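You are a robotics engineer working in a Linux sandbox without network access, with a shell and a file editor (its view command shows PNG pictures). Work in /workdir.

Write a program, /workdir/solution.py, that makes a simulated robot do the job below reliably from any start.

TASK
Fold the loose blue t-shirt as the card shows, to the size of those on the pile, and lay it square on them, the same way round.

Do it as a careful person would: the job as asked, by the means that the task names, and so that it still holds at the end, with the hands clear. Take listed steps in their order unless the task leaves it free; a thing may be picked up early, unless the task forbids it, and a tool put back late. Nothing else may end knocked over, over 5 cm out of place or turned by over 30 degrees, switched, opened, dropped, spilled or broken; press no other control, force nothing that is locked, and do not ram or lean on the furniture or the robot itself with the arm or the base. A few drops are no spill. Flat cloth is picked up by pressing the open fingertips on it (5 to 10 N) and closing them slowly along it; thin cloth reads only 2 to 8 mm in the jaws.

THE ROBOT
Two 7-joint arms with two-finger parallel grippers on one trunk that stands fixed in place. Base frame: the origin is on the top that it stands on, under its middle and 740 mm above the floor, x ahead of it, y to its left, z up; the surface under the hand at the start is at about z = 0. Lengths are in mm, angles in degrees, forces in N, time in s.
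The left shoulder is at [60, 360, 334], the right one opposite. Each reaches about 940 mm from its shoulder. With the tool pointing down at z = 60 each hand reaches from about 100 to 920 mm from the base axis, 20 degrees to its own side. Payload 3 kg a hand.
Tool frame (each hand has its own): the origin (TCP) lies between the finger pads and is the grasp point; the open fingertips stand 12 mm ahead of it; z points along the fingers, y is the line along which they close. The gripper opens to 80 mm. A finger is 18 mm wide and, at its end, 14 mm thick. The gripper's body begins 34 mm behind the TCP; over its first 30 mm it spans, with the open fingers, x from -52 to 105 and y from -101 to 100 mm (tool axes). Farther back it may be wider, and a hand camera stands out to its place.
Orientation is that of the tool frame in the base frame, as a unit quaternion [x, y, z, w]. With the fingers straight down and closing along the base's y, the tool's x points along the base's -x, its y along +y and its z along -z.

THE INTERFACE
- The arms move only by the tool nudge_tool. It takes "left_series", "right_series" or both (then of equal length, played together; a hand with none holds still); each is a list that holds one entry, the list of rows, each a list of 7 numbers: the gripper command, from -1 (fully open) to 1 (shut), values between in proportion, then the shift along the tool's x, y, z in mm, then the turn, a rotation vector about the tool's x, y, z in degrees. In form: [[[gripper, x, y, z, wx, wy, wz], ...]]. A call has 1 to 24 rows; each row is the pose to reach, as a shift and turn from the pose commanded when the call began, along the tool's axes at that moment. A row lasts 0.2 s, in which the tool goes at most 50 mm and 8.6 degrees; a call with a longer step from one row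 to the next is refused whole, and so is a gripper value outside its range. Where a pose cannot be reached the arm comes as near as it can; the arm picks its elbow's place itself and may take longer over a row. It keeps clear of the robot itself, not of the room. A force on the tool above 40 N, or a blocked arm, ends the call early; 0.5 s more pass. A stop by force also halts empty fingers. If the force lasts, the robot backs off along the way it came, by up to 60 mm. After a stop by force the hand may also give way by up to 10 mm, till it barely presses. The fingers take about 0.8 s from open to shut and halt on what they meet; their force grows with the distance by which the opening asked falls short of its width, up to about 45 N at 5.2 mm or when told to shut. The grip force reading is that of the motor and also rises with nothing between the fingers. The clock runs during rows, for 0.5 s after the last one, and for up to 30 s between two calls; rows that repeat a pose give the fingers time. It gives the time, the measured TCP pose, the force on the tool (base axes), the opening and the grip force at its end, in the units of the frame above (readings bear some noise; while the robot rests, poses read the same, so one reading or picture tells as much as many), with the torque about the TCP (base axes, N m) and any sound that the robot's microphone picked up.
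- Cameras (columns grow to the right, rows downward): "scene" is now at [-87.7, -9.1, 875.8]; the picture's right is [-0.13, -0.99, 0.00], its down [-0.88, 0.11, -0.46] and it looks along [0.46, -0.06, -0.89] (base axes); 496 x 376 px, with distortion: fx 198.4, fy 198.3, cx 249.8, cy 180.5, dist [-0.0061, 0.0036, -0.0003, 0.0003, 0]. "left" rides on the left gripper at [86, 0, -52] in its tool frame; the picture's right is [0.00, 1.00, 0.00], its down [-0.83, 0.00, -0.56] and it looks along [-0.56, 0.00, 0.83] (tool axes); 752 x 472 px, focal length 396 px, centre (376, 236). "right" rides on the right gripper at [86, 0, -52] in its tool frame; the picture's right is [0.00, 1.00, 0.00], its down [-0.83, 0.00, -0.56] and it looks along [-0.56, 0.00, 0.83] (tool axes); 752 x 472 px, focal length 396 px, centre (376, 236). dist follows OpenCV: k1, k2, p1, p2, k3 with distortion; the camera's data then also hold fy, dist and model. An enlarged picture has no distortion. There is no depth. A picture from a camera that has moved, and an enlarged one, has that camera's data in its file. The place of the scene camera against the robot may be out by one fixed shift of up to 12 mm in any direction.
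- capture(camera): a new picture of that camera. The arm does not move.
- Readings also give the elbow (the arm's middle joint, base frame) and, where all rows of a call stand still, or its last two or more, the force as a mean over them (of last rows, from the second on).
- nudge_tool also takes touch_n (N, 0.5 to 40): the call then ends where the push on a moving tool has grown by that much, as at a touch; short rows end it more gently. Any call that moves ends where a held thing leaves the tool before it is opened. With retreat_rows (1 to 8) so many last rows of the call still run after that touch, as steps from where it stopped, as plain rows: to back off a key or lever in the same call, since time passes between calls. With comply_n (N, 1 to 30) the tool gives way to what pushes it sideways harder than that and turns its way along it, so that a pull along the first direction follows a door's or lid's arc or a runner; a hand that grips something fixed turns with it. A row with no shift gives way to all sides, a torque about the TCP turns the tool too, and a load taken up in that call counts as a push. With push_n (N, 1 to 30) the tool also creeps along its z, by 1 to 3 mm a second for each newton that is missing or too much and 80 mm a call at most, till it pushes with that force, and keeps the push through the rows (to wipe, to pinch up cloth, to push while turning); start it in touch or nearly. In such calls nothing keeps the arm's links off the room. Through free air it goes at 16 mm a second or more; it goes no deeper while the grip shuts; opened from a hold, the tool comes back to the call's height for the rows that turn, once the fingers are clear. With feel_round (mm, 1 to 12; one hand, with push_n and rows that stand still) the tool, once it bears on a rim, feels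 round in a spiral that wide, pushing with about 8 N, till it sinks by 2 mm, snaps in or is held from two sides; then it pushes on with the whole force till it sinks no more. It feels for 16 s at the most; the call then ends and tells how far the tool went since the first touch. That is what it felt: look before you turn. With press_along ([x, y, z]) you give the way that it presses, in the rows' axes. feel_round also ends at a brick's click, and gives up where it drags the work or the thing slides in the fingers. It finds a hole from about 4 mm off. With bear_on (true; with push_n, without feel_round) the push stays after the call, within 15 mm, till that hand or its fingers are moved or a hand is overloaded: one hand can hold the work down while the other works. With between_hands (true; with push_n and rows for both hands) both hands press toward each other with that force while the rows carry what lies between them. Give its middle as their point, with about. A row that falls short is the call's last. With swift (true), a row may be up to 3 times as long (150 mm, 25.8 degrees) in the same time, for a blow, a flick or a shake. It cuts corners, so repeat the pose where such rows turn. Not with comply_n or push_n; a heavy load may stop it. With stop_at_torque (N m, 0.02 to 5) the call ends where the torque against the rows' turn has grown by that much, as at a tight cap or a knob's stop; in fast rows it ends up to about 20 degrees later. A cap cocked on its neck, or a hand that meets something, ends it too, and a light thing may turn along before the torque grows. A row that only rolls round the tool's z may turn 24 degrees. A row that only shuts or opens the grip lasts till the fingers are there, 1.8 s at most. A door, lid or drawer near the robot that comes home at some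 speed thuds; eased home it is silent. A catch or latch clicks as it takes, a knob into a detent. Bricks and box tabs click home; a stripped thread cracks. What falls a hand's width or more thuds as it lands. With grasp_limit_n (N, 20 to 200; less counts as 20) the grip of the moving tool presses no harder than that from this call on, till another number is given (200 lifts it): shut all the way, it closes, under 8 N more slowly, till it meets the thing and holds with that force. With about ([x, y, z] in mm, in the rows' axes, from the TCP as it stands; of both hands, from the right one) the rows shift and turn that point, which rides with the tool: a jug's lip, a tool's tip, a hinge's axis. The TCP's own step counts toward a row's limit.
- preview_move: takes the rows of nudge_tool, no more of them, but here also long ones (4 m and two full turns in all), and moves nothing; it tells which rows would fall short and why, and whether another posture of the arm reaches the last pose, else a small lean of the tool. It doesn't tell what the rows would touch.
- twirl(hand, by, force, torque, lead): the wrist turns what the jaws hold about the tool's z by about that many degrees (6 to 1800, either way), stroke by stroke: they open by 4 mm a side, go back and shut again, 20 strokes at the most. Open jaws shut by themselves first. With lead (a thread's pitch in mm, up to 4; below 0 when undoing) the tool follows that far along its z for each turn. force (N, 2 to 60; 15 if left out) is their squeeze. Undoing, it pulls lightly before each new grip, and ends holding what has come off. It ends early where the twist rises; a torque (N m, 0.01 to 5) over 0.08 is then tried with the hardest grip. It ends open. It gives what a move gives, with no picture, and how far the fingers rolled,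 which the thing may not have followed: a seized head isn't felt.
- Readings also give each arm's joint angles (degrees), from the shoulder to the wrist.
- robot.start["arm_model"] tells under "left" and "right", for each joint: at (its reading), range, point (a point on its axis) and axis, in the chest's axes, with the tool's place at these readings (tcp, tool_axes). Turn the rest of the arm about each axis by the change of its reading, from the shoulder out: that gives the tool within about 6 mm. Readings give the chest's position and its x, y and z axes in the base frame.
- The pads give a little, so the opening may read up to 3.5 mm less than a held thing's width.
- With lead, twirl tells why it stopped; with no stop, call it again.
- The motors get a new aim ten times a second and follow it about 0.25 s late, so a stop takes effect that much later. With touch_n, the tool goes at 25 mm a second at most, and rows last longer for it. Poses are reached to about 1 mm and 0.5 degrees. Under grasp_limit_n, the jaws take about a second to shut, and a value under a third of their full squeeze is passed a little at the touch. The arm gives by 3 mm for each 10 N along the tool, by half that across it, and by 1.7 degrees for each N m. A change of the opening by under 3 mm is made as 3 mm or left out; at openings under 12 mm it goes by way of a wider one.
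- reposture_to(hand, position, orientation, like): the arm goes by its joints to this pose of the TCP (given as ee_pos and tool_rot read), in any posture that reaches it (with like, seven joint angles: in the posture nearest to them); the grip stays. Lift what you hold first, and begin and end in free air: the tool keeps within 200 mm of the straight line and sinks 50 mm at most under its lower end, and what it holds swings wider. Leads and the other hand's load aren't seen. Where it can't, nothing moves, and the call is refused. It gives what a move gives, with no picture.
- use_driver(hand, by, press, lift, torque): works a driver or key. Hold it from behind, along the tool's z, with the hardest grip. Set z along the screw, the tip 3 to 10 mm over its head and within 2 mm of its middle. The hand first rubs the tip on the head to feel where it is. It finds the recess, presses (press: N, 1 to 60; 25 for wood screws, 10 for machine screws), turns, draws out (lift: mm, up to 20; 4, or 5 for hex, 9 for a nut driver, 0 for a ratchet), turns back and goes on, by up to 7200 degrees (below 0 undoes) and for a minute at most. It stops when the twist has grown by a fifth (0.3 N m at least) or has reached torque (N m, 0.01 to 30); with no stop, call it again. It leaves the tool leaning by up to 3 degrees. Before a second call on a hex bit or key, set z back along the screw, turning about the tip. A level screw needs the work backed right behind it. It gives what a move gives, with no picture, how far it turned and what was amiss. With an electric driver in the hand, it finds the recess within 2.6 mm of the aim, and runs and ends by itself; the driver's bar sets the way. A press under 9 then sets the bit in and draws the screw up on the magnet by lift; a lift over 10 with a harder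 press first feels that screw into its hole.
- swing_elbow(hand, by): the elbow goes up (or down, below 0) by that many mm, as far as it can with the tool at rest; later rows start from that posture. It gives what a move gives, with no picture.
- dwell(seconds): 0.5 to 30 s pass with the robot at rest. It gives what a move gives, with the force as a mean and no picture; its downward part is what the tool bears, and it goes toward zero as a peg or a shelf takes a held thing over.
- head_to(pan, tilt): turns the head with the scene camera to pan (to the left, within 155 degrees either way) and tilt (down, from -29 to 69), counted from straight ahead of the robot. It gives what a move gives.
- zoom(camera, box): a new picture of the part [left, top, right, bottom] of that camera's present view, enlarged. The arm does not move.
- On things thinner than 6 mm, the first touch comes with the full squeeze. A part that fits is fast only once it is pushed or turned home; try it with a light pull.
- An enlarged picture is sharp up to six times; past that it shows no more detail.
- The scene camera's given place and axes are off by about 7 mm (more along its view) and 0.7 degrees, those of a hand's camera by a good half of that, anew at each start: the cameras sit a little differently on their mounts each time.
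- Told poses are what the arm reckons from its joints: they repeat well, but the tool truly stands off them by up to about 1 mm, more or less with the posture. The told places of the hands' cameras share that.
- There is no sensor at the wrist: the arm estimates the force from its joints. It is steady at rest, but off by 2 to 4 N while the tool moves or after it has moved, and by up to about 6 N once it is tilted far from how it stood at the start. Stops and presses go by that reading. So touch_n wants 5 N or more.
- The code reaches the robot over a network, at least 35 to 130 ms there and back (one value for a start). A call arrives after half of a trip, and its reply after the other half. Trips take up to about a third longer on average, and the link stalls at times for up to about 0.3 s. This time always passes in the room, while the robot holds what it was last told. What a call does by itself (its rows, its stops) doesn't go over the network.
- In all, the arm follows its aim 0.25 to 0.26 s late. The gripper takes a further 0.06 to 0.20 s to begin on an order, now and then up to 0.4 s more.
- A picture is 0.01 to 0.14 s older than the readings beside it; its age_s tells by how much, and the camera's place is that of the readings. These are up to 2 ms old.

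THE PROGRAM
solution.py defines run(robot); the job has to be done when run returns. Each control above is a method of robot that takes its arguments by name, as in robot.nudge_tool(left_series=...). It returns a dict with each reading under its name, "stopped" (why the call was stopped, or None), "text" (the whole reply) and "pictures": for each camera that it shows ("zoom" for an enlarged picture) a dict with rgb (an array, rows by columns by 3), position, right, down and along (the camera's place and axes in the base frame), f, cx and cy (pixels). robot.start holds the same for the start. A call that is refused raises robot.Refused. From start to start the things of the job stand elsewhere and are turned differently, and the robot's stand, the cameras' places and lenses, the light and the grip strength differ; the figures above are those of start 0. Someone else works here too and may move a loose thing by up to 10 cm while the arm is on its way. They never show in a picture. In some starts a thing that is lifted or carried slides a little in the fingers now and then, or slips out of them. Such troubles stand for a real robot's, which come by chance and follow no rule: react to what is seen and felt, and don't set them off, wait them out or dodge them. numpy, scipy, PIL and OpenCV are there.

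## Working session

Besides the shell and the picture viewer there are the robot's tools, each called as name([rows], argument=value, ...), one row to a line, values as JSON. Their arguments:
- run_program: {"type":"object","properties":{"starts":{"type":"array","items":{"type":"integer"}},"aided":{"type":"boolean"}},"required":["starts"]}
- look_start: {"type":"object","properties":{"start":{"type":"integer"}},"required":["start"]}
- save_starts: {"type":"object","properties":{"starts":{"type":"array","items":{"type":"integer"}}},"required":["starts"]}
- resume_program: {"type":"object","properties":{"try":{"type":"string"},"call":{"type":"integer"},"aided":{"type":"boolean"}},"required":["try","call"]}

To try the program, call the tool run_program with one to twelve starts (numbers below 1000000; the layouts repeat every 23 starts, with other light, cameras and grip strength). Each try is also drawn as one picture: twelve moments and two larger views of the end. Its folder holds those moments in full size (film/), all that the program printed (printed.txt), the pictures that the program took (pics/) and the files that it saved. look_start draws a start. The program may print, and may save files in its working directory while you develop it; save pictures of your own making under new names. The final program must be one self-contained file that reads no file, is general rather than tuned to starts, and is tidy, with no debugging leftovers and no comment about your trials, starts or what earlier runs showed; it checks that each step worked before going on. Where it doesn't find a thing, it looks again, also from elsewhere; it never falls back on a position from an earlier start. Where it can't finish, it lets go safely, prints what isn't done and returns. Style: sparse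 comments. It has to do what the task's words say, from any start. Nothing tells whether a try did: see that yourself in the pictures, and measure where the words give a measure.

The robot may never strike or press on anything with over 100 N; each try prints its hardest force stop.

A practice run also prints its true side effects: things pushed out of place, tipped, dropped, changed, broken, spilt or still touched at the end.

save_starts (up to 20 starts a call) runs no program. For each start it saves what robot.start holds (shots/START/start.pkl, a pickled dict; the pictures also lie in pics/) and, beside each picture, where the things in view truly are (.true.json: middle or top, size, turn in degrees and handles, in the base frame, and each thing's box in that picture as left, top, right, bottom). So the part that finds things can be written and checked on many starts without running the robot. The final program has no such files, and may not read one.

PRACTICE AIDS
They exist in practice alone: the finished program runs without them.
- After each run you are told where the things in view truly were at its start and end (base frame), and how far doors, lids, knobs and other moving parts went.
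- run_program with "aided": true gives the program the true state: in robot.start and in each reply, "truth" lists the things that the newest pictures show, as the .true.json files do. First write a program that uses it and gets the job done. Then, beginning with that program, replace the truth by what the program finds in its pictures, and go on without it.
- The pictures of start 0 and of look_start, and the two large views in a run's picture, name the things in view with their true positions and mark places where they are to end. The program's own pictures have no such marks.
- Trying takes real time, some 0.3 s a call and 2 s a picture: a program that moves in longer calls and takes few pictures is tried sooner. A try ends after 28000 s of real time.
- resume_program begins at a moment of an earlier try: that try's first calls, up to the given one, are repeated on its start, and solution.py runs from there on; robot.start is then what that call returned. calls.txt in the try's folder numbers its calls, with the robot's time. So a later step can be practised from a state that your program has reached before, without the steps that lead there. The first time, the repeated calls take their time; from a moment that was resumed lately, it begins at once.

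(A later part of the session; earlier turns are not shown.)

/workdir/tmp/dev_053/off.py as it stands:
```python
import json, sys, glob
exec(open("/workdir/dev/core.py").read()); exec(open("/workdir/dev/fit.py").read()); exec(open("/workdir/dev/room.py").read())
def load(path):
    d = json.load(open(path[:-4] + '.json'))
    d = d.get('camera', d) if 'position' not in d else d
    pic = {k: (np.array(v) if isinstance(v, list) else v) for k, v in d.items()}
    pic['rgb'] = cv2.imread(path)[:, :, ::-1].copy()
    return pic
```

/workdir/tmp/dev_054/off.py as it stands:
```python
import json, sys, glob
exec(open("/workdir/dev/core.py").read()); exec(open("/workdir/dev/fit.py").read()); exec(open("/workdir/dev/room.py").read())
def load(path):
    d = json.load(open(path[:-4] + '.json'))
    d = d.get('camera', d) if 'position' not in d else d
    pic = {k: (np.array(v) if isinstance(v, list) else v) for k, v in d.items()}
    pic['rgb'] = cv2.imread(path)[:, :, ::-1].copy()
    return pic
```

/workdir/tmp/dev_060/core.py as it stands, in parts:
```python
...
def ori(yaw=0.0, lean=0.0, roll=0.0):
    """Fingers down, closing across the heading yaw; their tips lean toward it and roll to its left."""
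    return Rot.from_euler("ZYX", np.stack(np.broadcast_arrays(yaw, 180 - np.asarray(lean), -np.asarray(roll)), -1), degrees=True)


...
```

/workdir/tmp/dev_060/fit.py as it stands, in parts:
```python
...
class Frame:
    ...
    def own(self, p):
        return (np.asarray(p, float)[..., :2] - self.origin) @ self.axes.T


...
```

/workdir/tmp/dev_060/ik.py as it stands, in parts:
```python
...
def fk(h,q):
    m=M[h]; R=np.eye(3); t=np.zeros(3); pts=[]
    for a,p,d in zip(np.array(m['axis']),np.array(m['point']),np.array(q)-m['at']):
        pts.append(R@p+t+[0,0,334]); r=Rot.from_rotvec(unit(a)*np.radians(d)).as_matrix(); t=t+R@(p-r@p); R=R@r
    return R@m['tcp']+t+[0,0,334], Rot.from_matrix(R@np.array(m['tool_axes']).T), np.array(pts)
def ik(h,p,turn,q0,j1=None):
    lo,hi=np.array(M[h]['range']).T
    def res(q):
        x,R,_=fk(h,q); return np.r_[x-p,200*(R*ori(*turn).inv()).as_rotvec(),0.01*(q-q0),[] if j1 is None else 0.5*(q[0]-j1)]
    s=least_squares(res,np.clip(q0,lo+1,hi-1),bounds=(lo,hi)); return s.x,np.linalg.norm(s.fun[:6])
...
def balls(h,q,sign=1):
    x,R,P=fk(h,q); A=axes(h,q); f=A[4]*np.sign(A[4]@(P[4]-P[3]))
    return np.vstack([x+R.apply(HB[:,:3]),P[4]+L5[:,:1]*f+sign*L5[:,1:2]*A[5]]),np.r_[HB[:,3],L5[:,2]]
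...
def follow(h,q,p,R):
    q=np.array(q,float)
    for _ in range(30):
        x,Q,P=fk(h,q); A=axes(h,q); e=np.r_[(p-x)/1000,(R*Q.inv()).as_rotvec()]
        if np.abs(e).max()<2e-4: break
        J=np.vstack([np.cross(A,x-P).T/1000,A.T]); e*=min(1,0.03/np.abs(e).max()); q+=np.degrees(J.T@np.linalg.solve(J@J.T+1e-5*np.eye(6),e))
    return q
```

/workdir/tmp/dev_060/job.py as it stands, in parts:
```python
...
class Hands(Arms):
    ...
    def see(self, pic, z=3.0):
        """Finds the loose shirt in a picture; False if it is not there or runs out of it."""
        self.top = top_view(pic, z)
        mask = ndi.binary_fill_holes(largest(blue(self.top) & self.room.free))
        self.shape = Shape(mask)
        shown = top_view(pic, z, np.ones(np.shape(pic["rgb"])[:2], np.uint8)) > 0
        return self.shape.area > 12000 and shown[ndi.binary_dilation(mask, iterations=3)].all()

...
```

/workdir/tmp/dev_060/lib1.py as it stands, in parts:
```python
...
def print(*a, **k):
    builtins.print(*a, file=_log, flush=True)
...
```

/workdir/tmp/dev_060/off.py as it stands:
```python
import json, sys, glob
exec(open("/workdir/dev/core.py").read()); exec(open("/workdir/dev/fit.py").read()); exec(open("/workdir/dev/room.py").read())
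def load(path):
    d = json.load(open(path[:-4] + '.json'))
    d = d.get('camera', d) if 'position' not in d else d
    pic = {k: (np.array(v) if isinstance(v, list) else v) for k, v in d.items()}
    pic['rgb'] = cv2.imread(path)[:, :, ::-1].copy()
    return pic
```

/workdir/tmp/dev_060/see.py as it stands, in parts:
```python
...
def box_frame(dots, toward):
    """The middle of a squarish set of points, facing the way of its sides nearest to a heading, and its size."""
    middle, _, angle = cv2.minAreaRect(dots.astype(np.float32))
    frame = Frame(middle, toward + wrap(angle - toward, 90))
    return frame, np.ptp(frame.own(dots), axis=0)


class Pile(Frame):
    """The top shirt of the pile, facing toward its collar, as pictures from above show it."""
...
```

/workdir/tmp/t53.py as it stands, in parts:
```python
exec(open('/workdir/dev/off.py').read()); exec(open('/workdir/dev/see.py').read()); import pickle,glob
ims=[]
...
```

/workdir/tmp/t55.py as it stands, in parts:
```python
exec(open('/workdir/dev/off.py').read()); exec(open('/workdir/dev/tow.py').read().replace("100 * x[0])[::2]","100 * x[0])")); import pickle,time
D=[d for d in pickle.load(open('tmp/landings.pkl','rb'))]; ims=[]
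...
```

View /workdir/tmp/m.png

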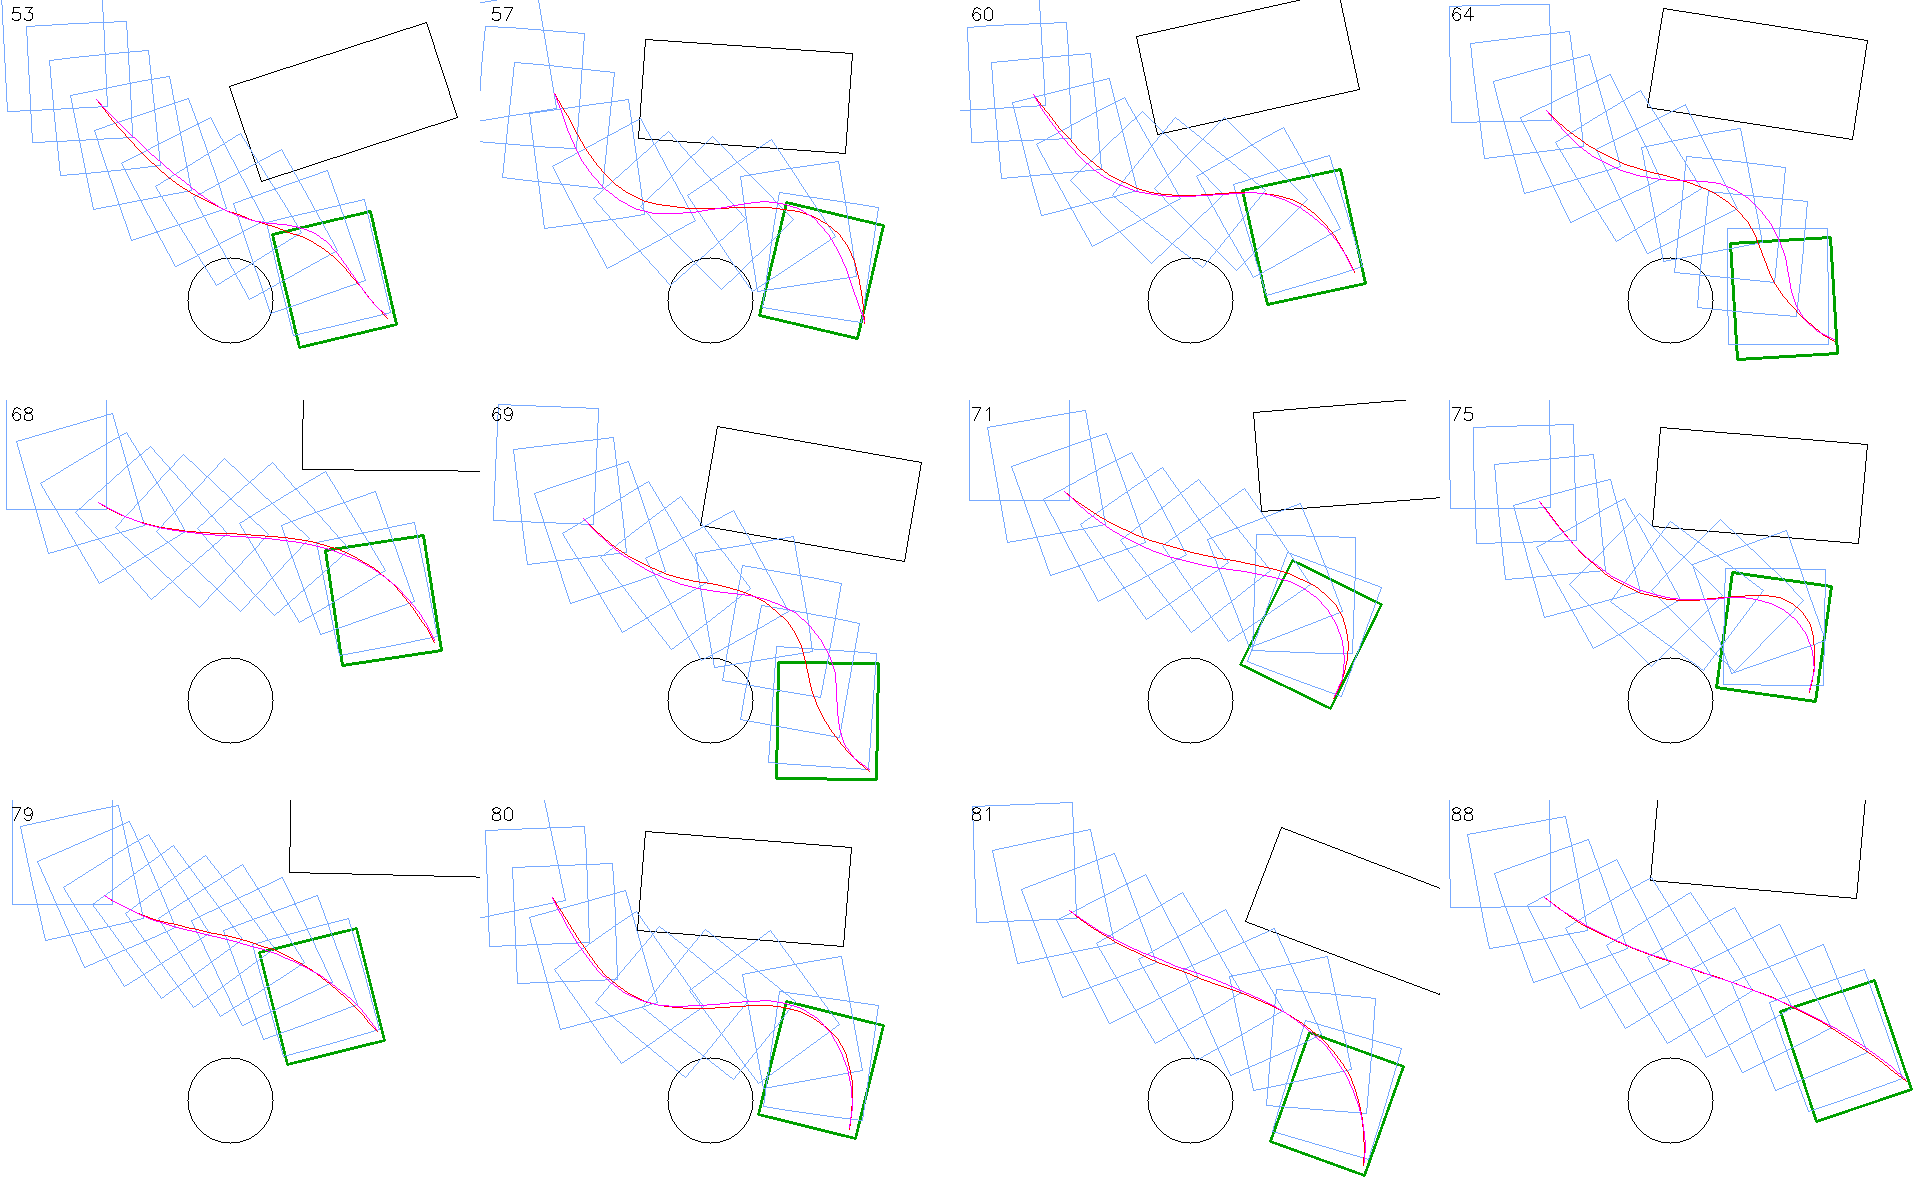

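```bash
cd /workdir; cat > tmp/t56.py <<'E'
exec(open('/workdir/dev/ik.py').read())
goal0=np.array([-76, 69, 96, 158, -53, 59, -63.])
for gz in (190,250):
  goal=follow('left',goal0,np.array([310,120,gz],float),ori(-135,26))
  for p,turn in (([392,70,620],(0,-27)),([300,150,480],(0,0)),([300,150,560],(0,0)),([330,120,420],(0,0)),([300,120,560],(0,15))):
    q=follow('left',[27,1,6,73,18,128,41],np.array(p,float),ori(*turn)); 
    B=[balls('left',q+(goal-q)*t) for t in np.linspace(0,1,21)]
    print(gz,p,turn,q.round(),'max x',max((b[:,0]+r).max() for b,r in B).round(),'min y',min((b[:,1]-r).min() for b,r in B).round(),'min z',min(fk('left',q+(goal-q)*t)[0][2] for t in np.linspace(0,1,21)).round())
  print(goal.round())
goal=np.array([43, -16, -8, 160, 32, 47, -125.]); q=np.array([15,-50,-19,145,-14,84,4.]); B=[balls('right',q+(goal-q)*t) for t in np.linspace(0,1,21)]; print(max((b[:,0]+r).max() for b,r in B))
E
python tmp/t56.py; cat dev/mock.py; cat dev/mk.sh; grep -n "room.wall" dev/{job,spread,fold,stack,top}.py | wc -l
```

```text
190 [392, 70, 620] (0, -27) [ 27.   1.   6.  73.  18. 128.  41.] max x 692.0 min y -34.0 min z 99.0
190 [300, 150, 480] (0, 0) [ 28. -44.   9. 136.   6.  88.  34.] max x 494.0 min y 45.0 min z 74.0
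190 [300, 150, 560] (0, 0) [ 27. -40.   8. 121.   5.  99.  34.] max x 535.0 min y 37.0 min z 81.0
190 [330, 120, 420] (0, 0) [ 28. -37.  11. 140.   7.  77.  35.] max x 481.0 min y 16.0 min z 68.0
190 [300, 120, 560] (0, 15) [ 29. -45.  13. 127.  -0.  86.  40.] max x 505.0 min y 3.0 min z 80.0
[-76.  69.  96. 158. -53.  59. -63.]
250 [392, 70, 620] (0, -27) [ 27.   1.   6.  73.  18. 128.  41.] max x 682.0 min y -38.0 min z 146.0
250 [300, 150, 480] (0, 0) [ 28. -44.   9. 136.   6.  88.  34.] max x 485.0 min y 39.0 min z 102.0
250 [300, 150, 560] (0, 0) [ 27. -40.   8. 121.   5.  99.  34.] max x 523.0 min y 22.0 min z 114.0
250 [330, 120, 420] (0, 0) [ 28. -37.  11. 140.   7.  77.  35.] max x 471.0 min y 16.0 min z 93.0
250 [300, 120, 560] (0, 15) [ 29. -45.  13. 127.  -0.  86.  40.] max x 495.0 min y -10.0 min z 109.0
[-77.  72. 107. 156. -45.  66. -62.]
488.57417840137913
"""usage: mock.py startK world... ; world = png (crop 50:560 top view) | pkl | m:png (mirrored) | flat | strip | half | pack"""
import sys, os, pickle, shutil, runpy, numpy as np, cv2
from scipy.spatial.transform import Rotation as Rot
os.chdir('/workdir'); G = runpy.run_path('solution.py'); MAP, top_view, map_px, Frame, HALF = (G[k] for k in ('MAP', 'top_view', 'map_px', 'Frame', 'HALF'))
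K = int(sys.argv[1]); S = pickle.load(open(f'runs/041_start{K}/survey.pkl', 'rb')); START = pickle.load(open(f'shots/{K}/start.pkl', 'rb'))
wall = G['find_wall'](S['over'][0])
def poly(im, P, c=(25, 62, 120)): cv2.fillPoly(im, [np.round(map_px(np.array(P, float)) * 8).astype(np.int32)], c, cv2.LINE_AA, 3); return im
def empty():
    im = np.zeros((470, 820, 3), np.uint8); im[:] = (150, 120, 80); im[MAP[..., 0] > wall] = 150; return im
def world(n):
    f = Frame((wall - 535, 5), 1.5); full = np.vstack([HALF, HALF[::-1] * [-1, 1]])
    if n == 'flat': return poly(empty(), f.table(full))
    if n in ('half', 'halfr'): return poly(empty(), f.table(np.c_[np.clip(full[:, 0], *((-999, 104) if n == 'half' else (-104, 999))), full[:, 1]]))
    if n == 'T2': return poly(empty(), f.table(np.c_[full[:, 0], np.maximum(full[:, 1], 112)]))
    if n == 'strip': return poly(empty(), f.table(np.c_[np.clip(full[:, 0], -104, 104), full[:, 1]]))
    if n == 'pack': return poly(empty(), f.table([(104, 236), (104, 472), (-104, 472), (-104, 236)]))
    if n.endswith('pkl'): return top_view(pickle.load(open(n, 'rb'))['pic'])
    im = empty(); a = cv2.imread(n.split(':')[-1])[:, :, ::-1]; im[:a.shape[0], 50:50 + a.shape[1]] = a
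    return np.roll(im[:, ::-1], -119 - 105, 1).copy() if n.startswith('m:') else im
W = [top_view(S['over'][0])] + [world(n) for n in sys.argv[2:]]
class Robot:
    class Refused(Exception): pass
    def __init__(s):
        s.start = START; s.r = {k: v for k, v in START.items() if k != 'pictures'}; s.i = 0; s.n = 0; s.r['stopped'] = None; s.r['text'] = ''; s.g = dict(left=-1, right=-1)
    def nudge_tool(s, touch_n=None, **k):
        rel = False; s.r['stopped'] = None
        for h in s.g:
            if h + '_series' not in k: continue
            rows = np.array(k[h + '_series'][0]); assert len(rows) <= 24; d = np.diff(np.vstack([np.zeros(7), rows]), axis=0)
            assert np.linalg.norm(d[:, 1:4], axis=1).max() <= 50, 'step'
            R = Rot.from_rotvec(np.vstack([np.zeros(3), rows[:, 4:]]), degrees=True); assert np.degrees((R[:-1].inv() * R[1:]).magnitude()).max() <= 8.6, 'turn'
            assert np.abs(rows[:, 0]).max() <= 1
            q = Rot.from_quat(s.r[h + '_tool_rot']); p = s.r[h + '_ee_pos'] + q.apply(rows[-1, 1:4])
            if touch_n and p[1] < -400 and p[2] < 74 and rows[-1, 0] > 0.5: p[2] = 74; s.r['stopped'] = 'touch: as much as was asked'
            Rr = (q * R).as_matrix(); yw = np.degrees(np.unwrap(np.r_[np.arctan2(-q.as_matrix()[1, 0], -q.as_matrix()[0, 0]), np.arctan2(-Rr[:, 1, 0], -Rr[:, 0, 0])]))
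            j = list(s.r[h + '_joint angles']); j[6] += G['SIDE'][h] * (yw[-1] - yw[0]); s.r[h + '_joint angles'] = j
            s.r[h + '_ee_pos'] = p.round(1).tolist(); s.r[h + '_tool_rot'] = (q * R[-1]).as_quat().tolist()
            rel |= s.g[h] == 1 and rows[-1, 0] < 1; s.g[h] = rows[-1, 0]; s.r[h + '_grip_width'] = max(3, (1 - s.g[h]) * 40)
        s.i += rel; s.r['t'] = round(s.r['t'] + .2 * len(rows) + .6, 1); return dict(s.r)
    def reposture_to(s, hand, position, orientation, like=None):
        s.r[hand + '_joint angles'] = like; s.r[hand + '_ee_pos'] = position; s.r[hand + '_tool_rot'] = orientation; return dict(s.r)
    def swing_elbow(s, hand, by): return dict(s.r)
    def dwell(s, seconds): return dict(s.r)
    def capture(s, camera):
        s.n += 1; q = Rot.from_quat(s.r[camera + '_tool_rot'])
        if s.n == 2 or (camera == 'right' and np.allclose(s.r['right_ee_pos'], [270, -400, 500], atol=2)): return dict(pictures={camera: S['card'][0]})
        pic = dict(position=s.r[camera + '_ee_pos'] + q.apply([86, 0, -52]), right=q.apply([0, 1, 0]), down=q.apply([-.829, 0, -.559]), along=q.apply([-.559, 0, .829]), f=396, cx=376, cy=236)
        w = W[min(s.i, len(W) - 1)]; z = 3
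        if s.g['left'] == 1 and s.g['right'] < 1 and s.r['left_ee_pos'][1] > 280:
            p = np.array(s.r['left_ee_pos'][:2]); f = Frame(p, G['heading']([270, -110] - p)); w = poly(empty(), f.table([(0, 0), (90, 400), (0, 540), (-90, 400)]))
        if pic['position'][1] < -430 and s.g[camera] < 1: w = top_view(S['pile0'][0], 54); z = 54
        v, u = np.indices((472, 752)); d = pic['along'] + ((u - 375.5) / 396)[..., None] * pic['right'] + ((v - 235.5) / 396)[..., None] * pic['down']
        P = pic['position'] + d * ((z - pic['position'][2]) / np.minimum(d[..., 2], -1e-3))[..., None]
        pic['rgb'] = cv2.remap(w, map_px(P[..., :2]).astype(np.float32), None, cv2.INTER_LINEAR); return dict(pictures={camera: pic})
shutil.rmtree('tmp/mock', ignore_errors=True); os.makedirs('tmp/mock'); os.chdir('tmp/mock')
G['run'](Robot())
#!/bin/bash
cd /workdir; cat dev/core.py dev/fit.py dev/room.py dev/see.py dev/tow.py dev/dbg.py dev/job.py dev/spread.py dev/fold.py dev/stack.py dev/top.py dev/devlib.py "$@" > solution.py; python -m py_compile solution.py && echo ok
11
```

```bash
cd /workdir; for d in runs/054_start* runs/060_start*; do a=$(grep -B1 "^PACK" $d/log.txt | grep -o "top [0-9.]*" | tail -1); s=$(grep -B1 "edges" $d/log.txt | grep -o "top [0-9.]*" | tr '\n' ' '); echo "${d#runs/} $s | $(grep ^PACK $d/log.txt | tail -1) $a | $(grep END $d/log.txt | grep -o "top [0-9.]*" | tr '\n' ' ') | $(grep '  flat' $d/log.txt | tail -1)"; done; cat > tmp/t57.py <<'E'
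exec(open('/workdir/dev/off.py').read()); exec(open('/workdir/dev/see.py').read()); import pickle,glob
for f in sorted(glob.glob('runs/060_start*/pile.pkl')):
    pics=pickle.load(open(f,'rb'))['pics']; P=Pile(pics); e=P.load(pics); d=P.load(pickle.load(open(f.replace('pile','tow0'),'rb'))['pics']); F,size=box_frame(d,P.heading); o=P.own(d)
    print(f[5:16],len(e)*4,len(d)*4,size.round(),round(cv2.contourArea(cv2.convexHull(d.astype(np.float32)))/size.prod(),2),o.min(0).round(),o.max(0).round())
E
python tmp/t57.py
```

```text
054_start46 top 32.0 top 40.0  | PACK [228.0, 244.0] 0.92 top 43.0 | top 98.0 top 98.0 top 100.0  |   flat 7.61 2.49 12.23 -10.65 -0.77
054_start49 top 39.0 top 39.0  | PACK [216.2, 382.5] 0.96 top 61.0 |  |   flat 7.57 1.71 5.19 -16.43 0.64
054_start52 top 33.0 top 38.0  | PACK [238.0, 238.0] 0.93 top 39.0 | top 97.0 top 97.0 top 97.0  |   flat 8.49 2.1 10.02 -9.16 -0.85
054_start53 top 34.0 top 40.0  | PACK [219.9, 244.1] 0.95 top 42.0 | top 106.0  |   flat 7.8 3.27 -2.11 -15.22 0.64
054_start55 top 28.0 top 39.0  | PACK [221.8, 362.8] 0.94 top 46.0 |  |   flat 8.62 1.78 6.83 -11.46 -0.14
054_start57 top 33.0 top 33.0  | PACK [255.8, 214.0] 0.6 top 38.0 | top 99.0 top 103.0 top 98.0  |   flat 9.21 1.27 8.49 -10.89 0.07
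054_start58 top 34.0 top 37.0  | PACK [220.0, 252.0] 0.8 top 54.0 | top 98.0  |   flat 7.4 1.6 0.91 -11.76 0.33
054_start60 top 30.0 top 42.0  | PACK [219.6, 239.6] 0.93 top 42.0 | top 100.0 top 99.0 top 100.0  |   flat 11.32 1.49 10.34 -10.7 -0.7
054_start61 top 36.0 top 36.0  | PACK [222.0, 235.3] 0.93 top 40.0 | top 97.0  |   flat 10.19 1.63 4.58 -13.43 -0.04
054_start62 top 32.0 top 39.0  | PACK [223.0, 247.2] 0.95 top 41.0 | top 103.0 top 105.0  |   flat 7.75 2.16 3.58 -16.3 0.26
054_start64 top 33.0 top 39.0  | PACK [218.7, 236.1] 0.93 top 41.0 | top 101.0 top 101.0 top 101.0  |   flat 8.11 2.44 4.53 -10.79 0.4
054_start68 top 33.0 top 40.0  | PACK [216.0, 244.0] 0.92 top 39.0 | top 100.0 top 101.0  |   flat 8.43 1.77 4.44 -15.95 0.49
060_start69 top 31.0 top 42.0  | PACK [205.8, 241.9] 0.94 top 37.0 | top 98.0 top 97.0 top 99.0  |   flat 10.85 2.31 -3.93 -10.22 1.53
060_start71 top 31.0 top 37.0  | PACK [212.0, 246.0] 0.94 top 43.0 | top 104.0 top 103.0 top 103.0  |   flat 9.4 3.04 1.78 -9.86 -1.08
060_start72 top 31.0 top 37.0  | PACK [214.0, 236.0] 0.94 top 41.0 | top 100.0 top 100.0  |   flat 7.76 1.46 3.94 -12.99 0.07
060_start75 top 33.0 top 39.0  | PACK [208.5, 238.7] 0.94 top 41.0 | top 106.0 top 106.0  |   flat 10.5 2.3 2.91 -12.07 -0.0
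060_start76  |   |  | 
060_start78 top 31.0 top 38.0  | PACK [206.0, 242.0] 0.95 top 44.0 | top 99.0  |   flat 8.6 1.93 5.28 -13.98 0.74
060_start79 top 31.0 top 37.0  | PACK [210.0, 240.0] 0.95 top 38.0 | top 99.0 top 99.0  |   flat 8.69 1.33 4.68 -12.26 0.4
060_start80 top 29.0 top 40.0  | PACK [215.1, 248.7] 0.92 top 39.0 | top 99.0  |   flat 9.14 1.7 7.21 -6.05 0.15
060_start81 top 32.0 top 34.0  | PACK [210.2, 239.5] 0.96 top 38.0 | top 100.0  |   flat 8.77 2.04 4.73 -12.28 1.37
060_start83 top 32.0 top 37.0  | PACK [206.4, 236.6] 0.94 top 42.0 | top 102.0  |   flat 9.1 2.15 -3.83 -12.24 0.68
060_start87 top 41.0 top 39.0  | PACK [209.5, 238.5] 0.92 top 37.0 | top 97.0  |   flat 10.03 1.43 10.73 -11.6 -0.51
060_start88 top 31.0 top 40.0  | PACK [208.6, 237.7] 0.93 top 38.0 | top 103.0 top 103.0  |   flat 7.15 1.62 -5.37 -12.43 0.49
060_start69 968 40328 [222. 251.] 0.92 [-132. -128.] [ 94. 140.]
060_start71 984 38812 [225. 243.] 0.9 [-100. -138.] [130. 116.]
060_start72 388 40484 [222. 243.] 0.92 [-100. -124.] [126. 124.]
060_start75 344 38216 [222. 242.] 0.9 [-102. -130.] [124. 120.]
060_start78 144 40160 [211. 253.] 0.93 [-112. -124.] [102. 136.]
060_start79 112 39664 [219. 243.] 0.94 [-106. -130.] [122. 124.]
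060_start80 1432 42692 [226. 250.] 0.93 [-108. -124.] [118. 126.]
060_start81 52 41464 [221. 251.] 0.92 [-110. -124.] [112. 126.]
060_start83 1020 36624 [210. 236.] 0.95 [-110. -110.] [100. 126.]
060_start87 376 38536 [212. 237.] 0.95 [-114. -116.] [ 98. 128.]
060_start88 232 39476 [218. 240.] 0.94 [-120. -116.] [100. 128.]
```

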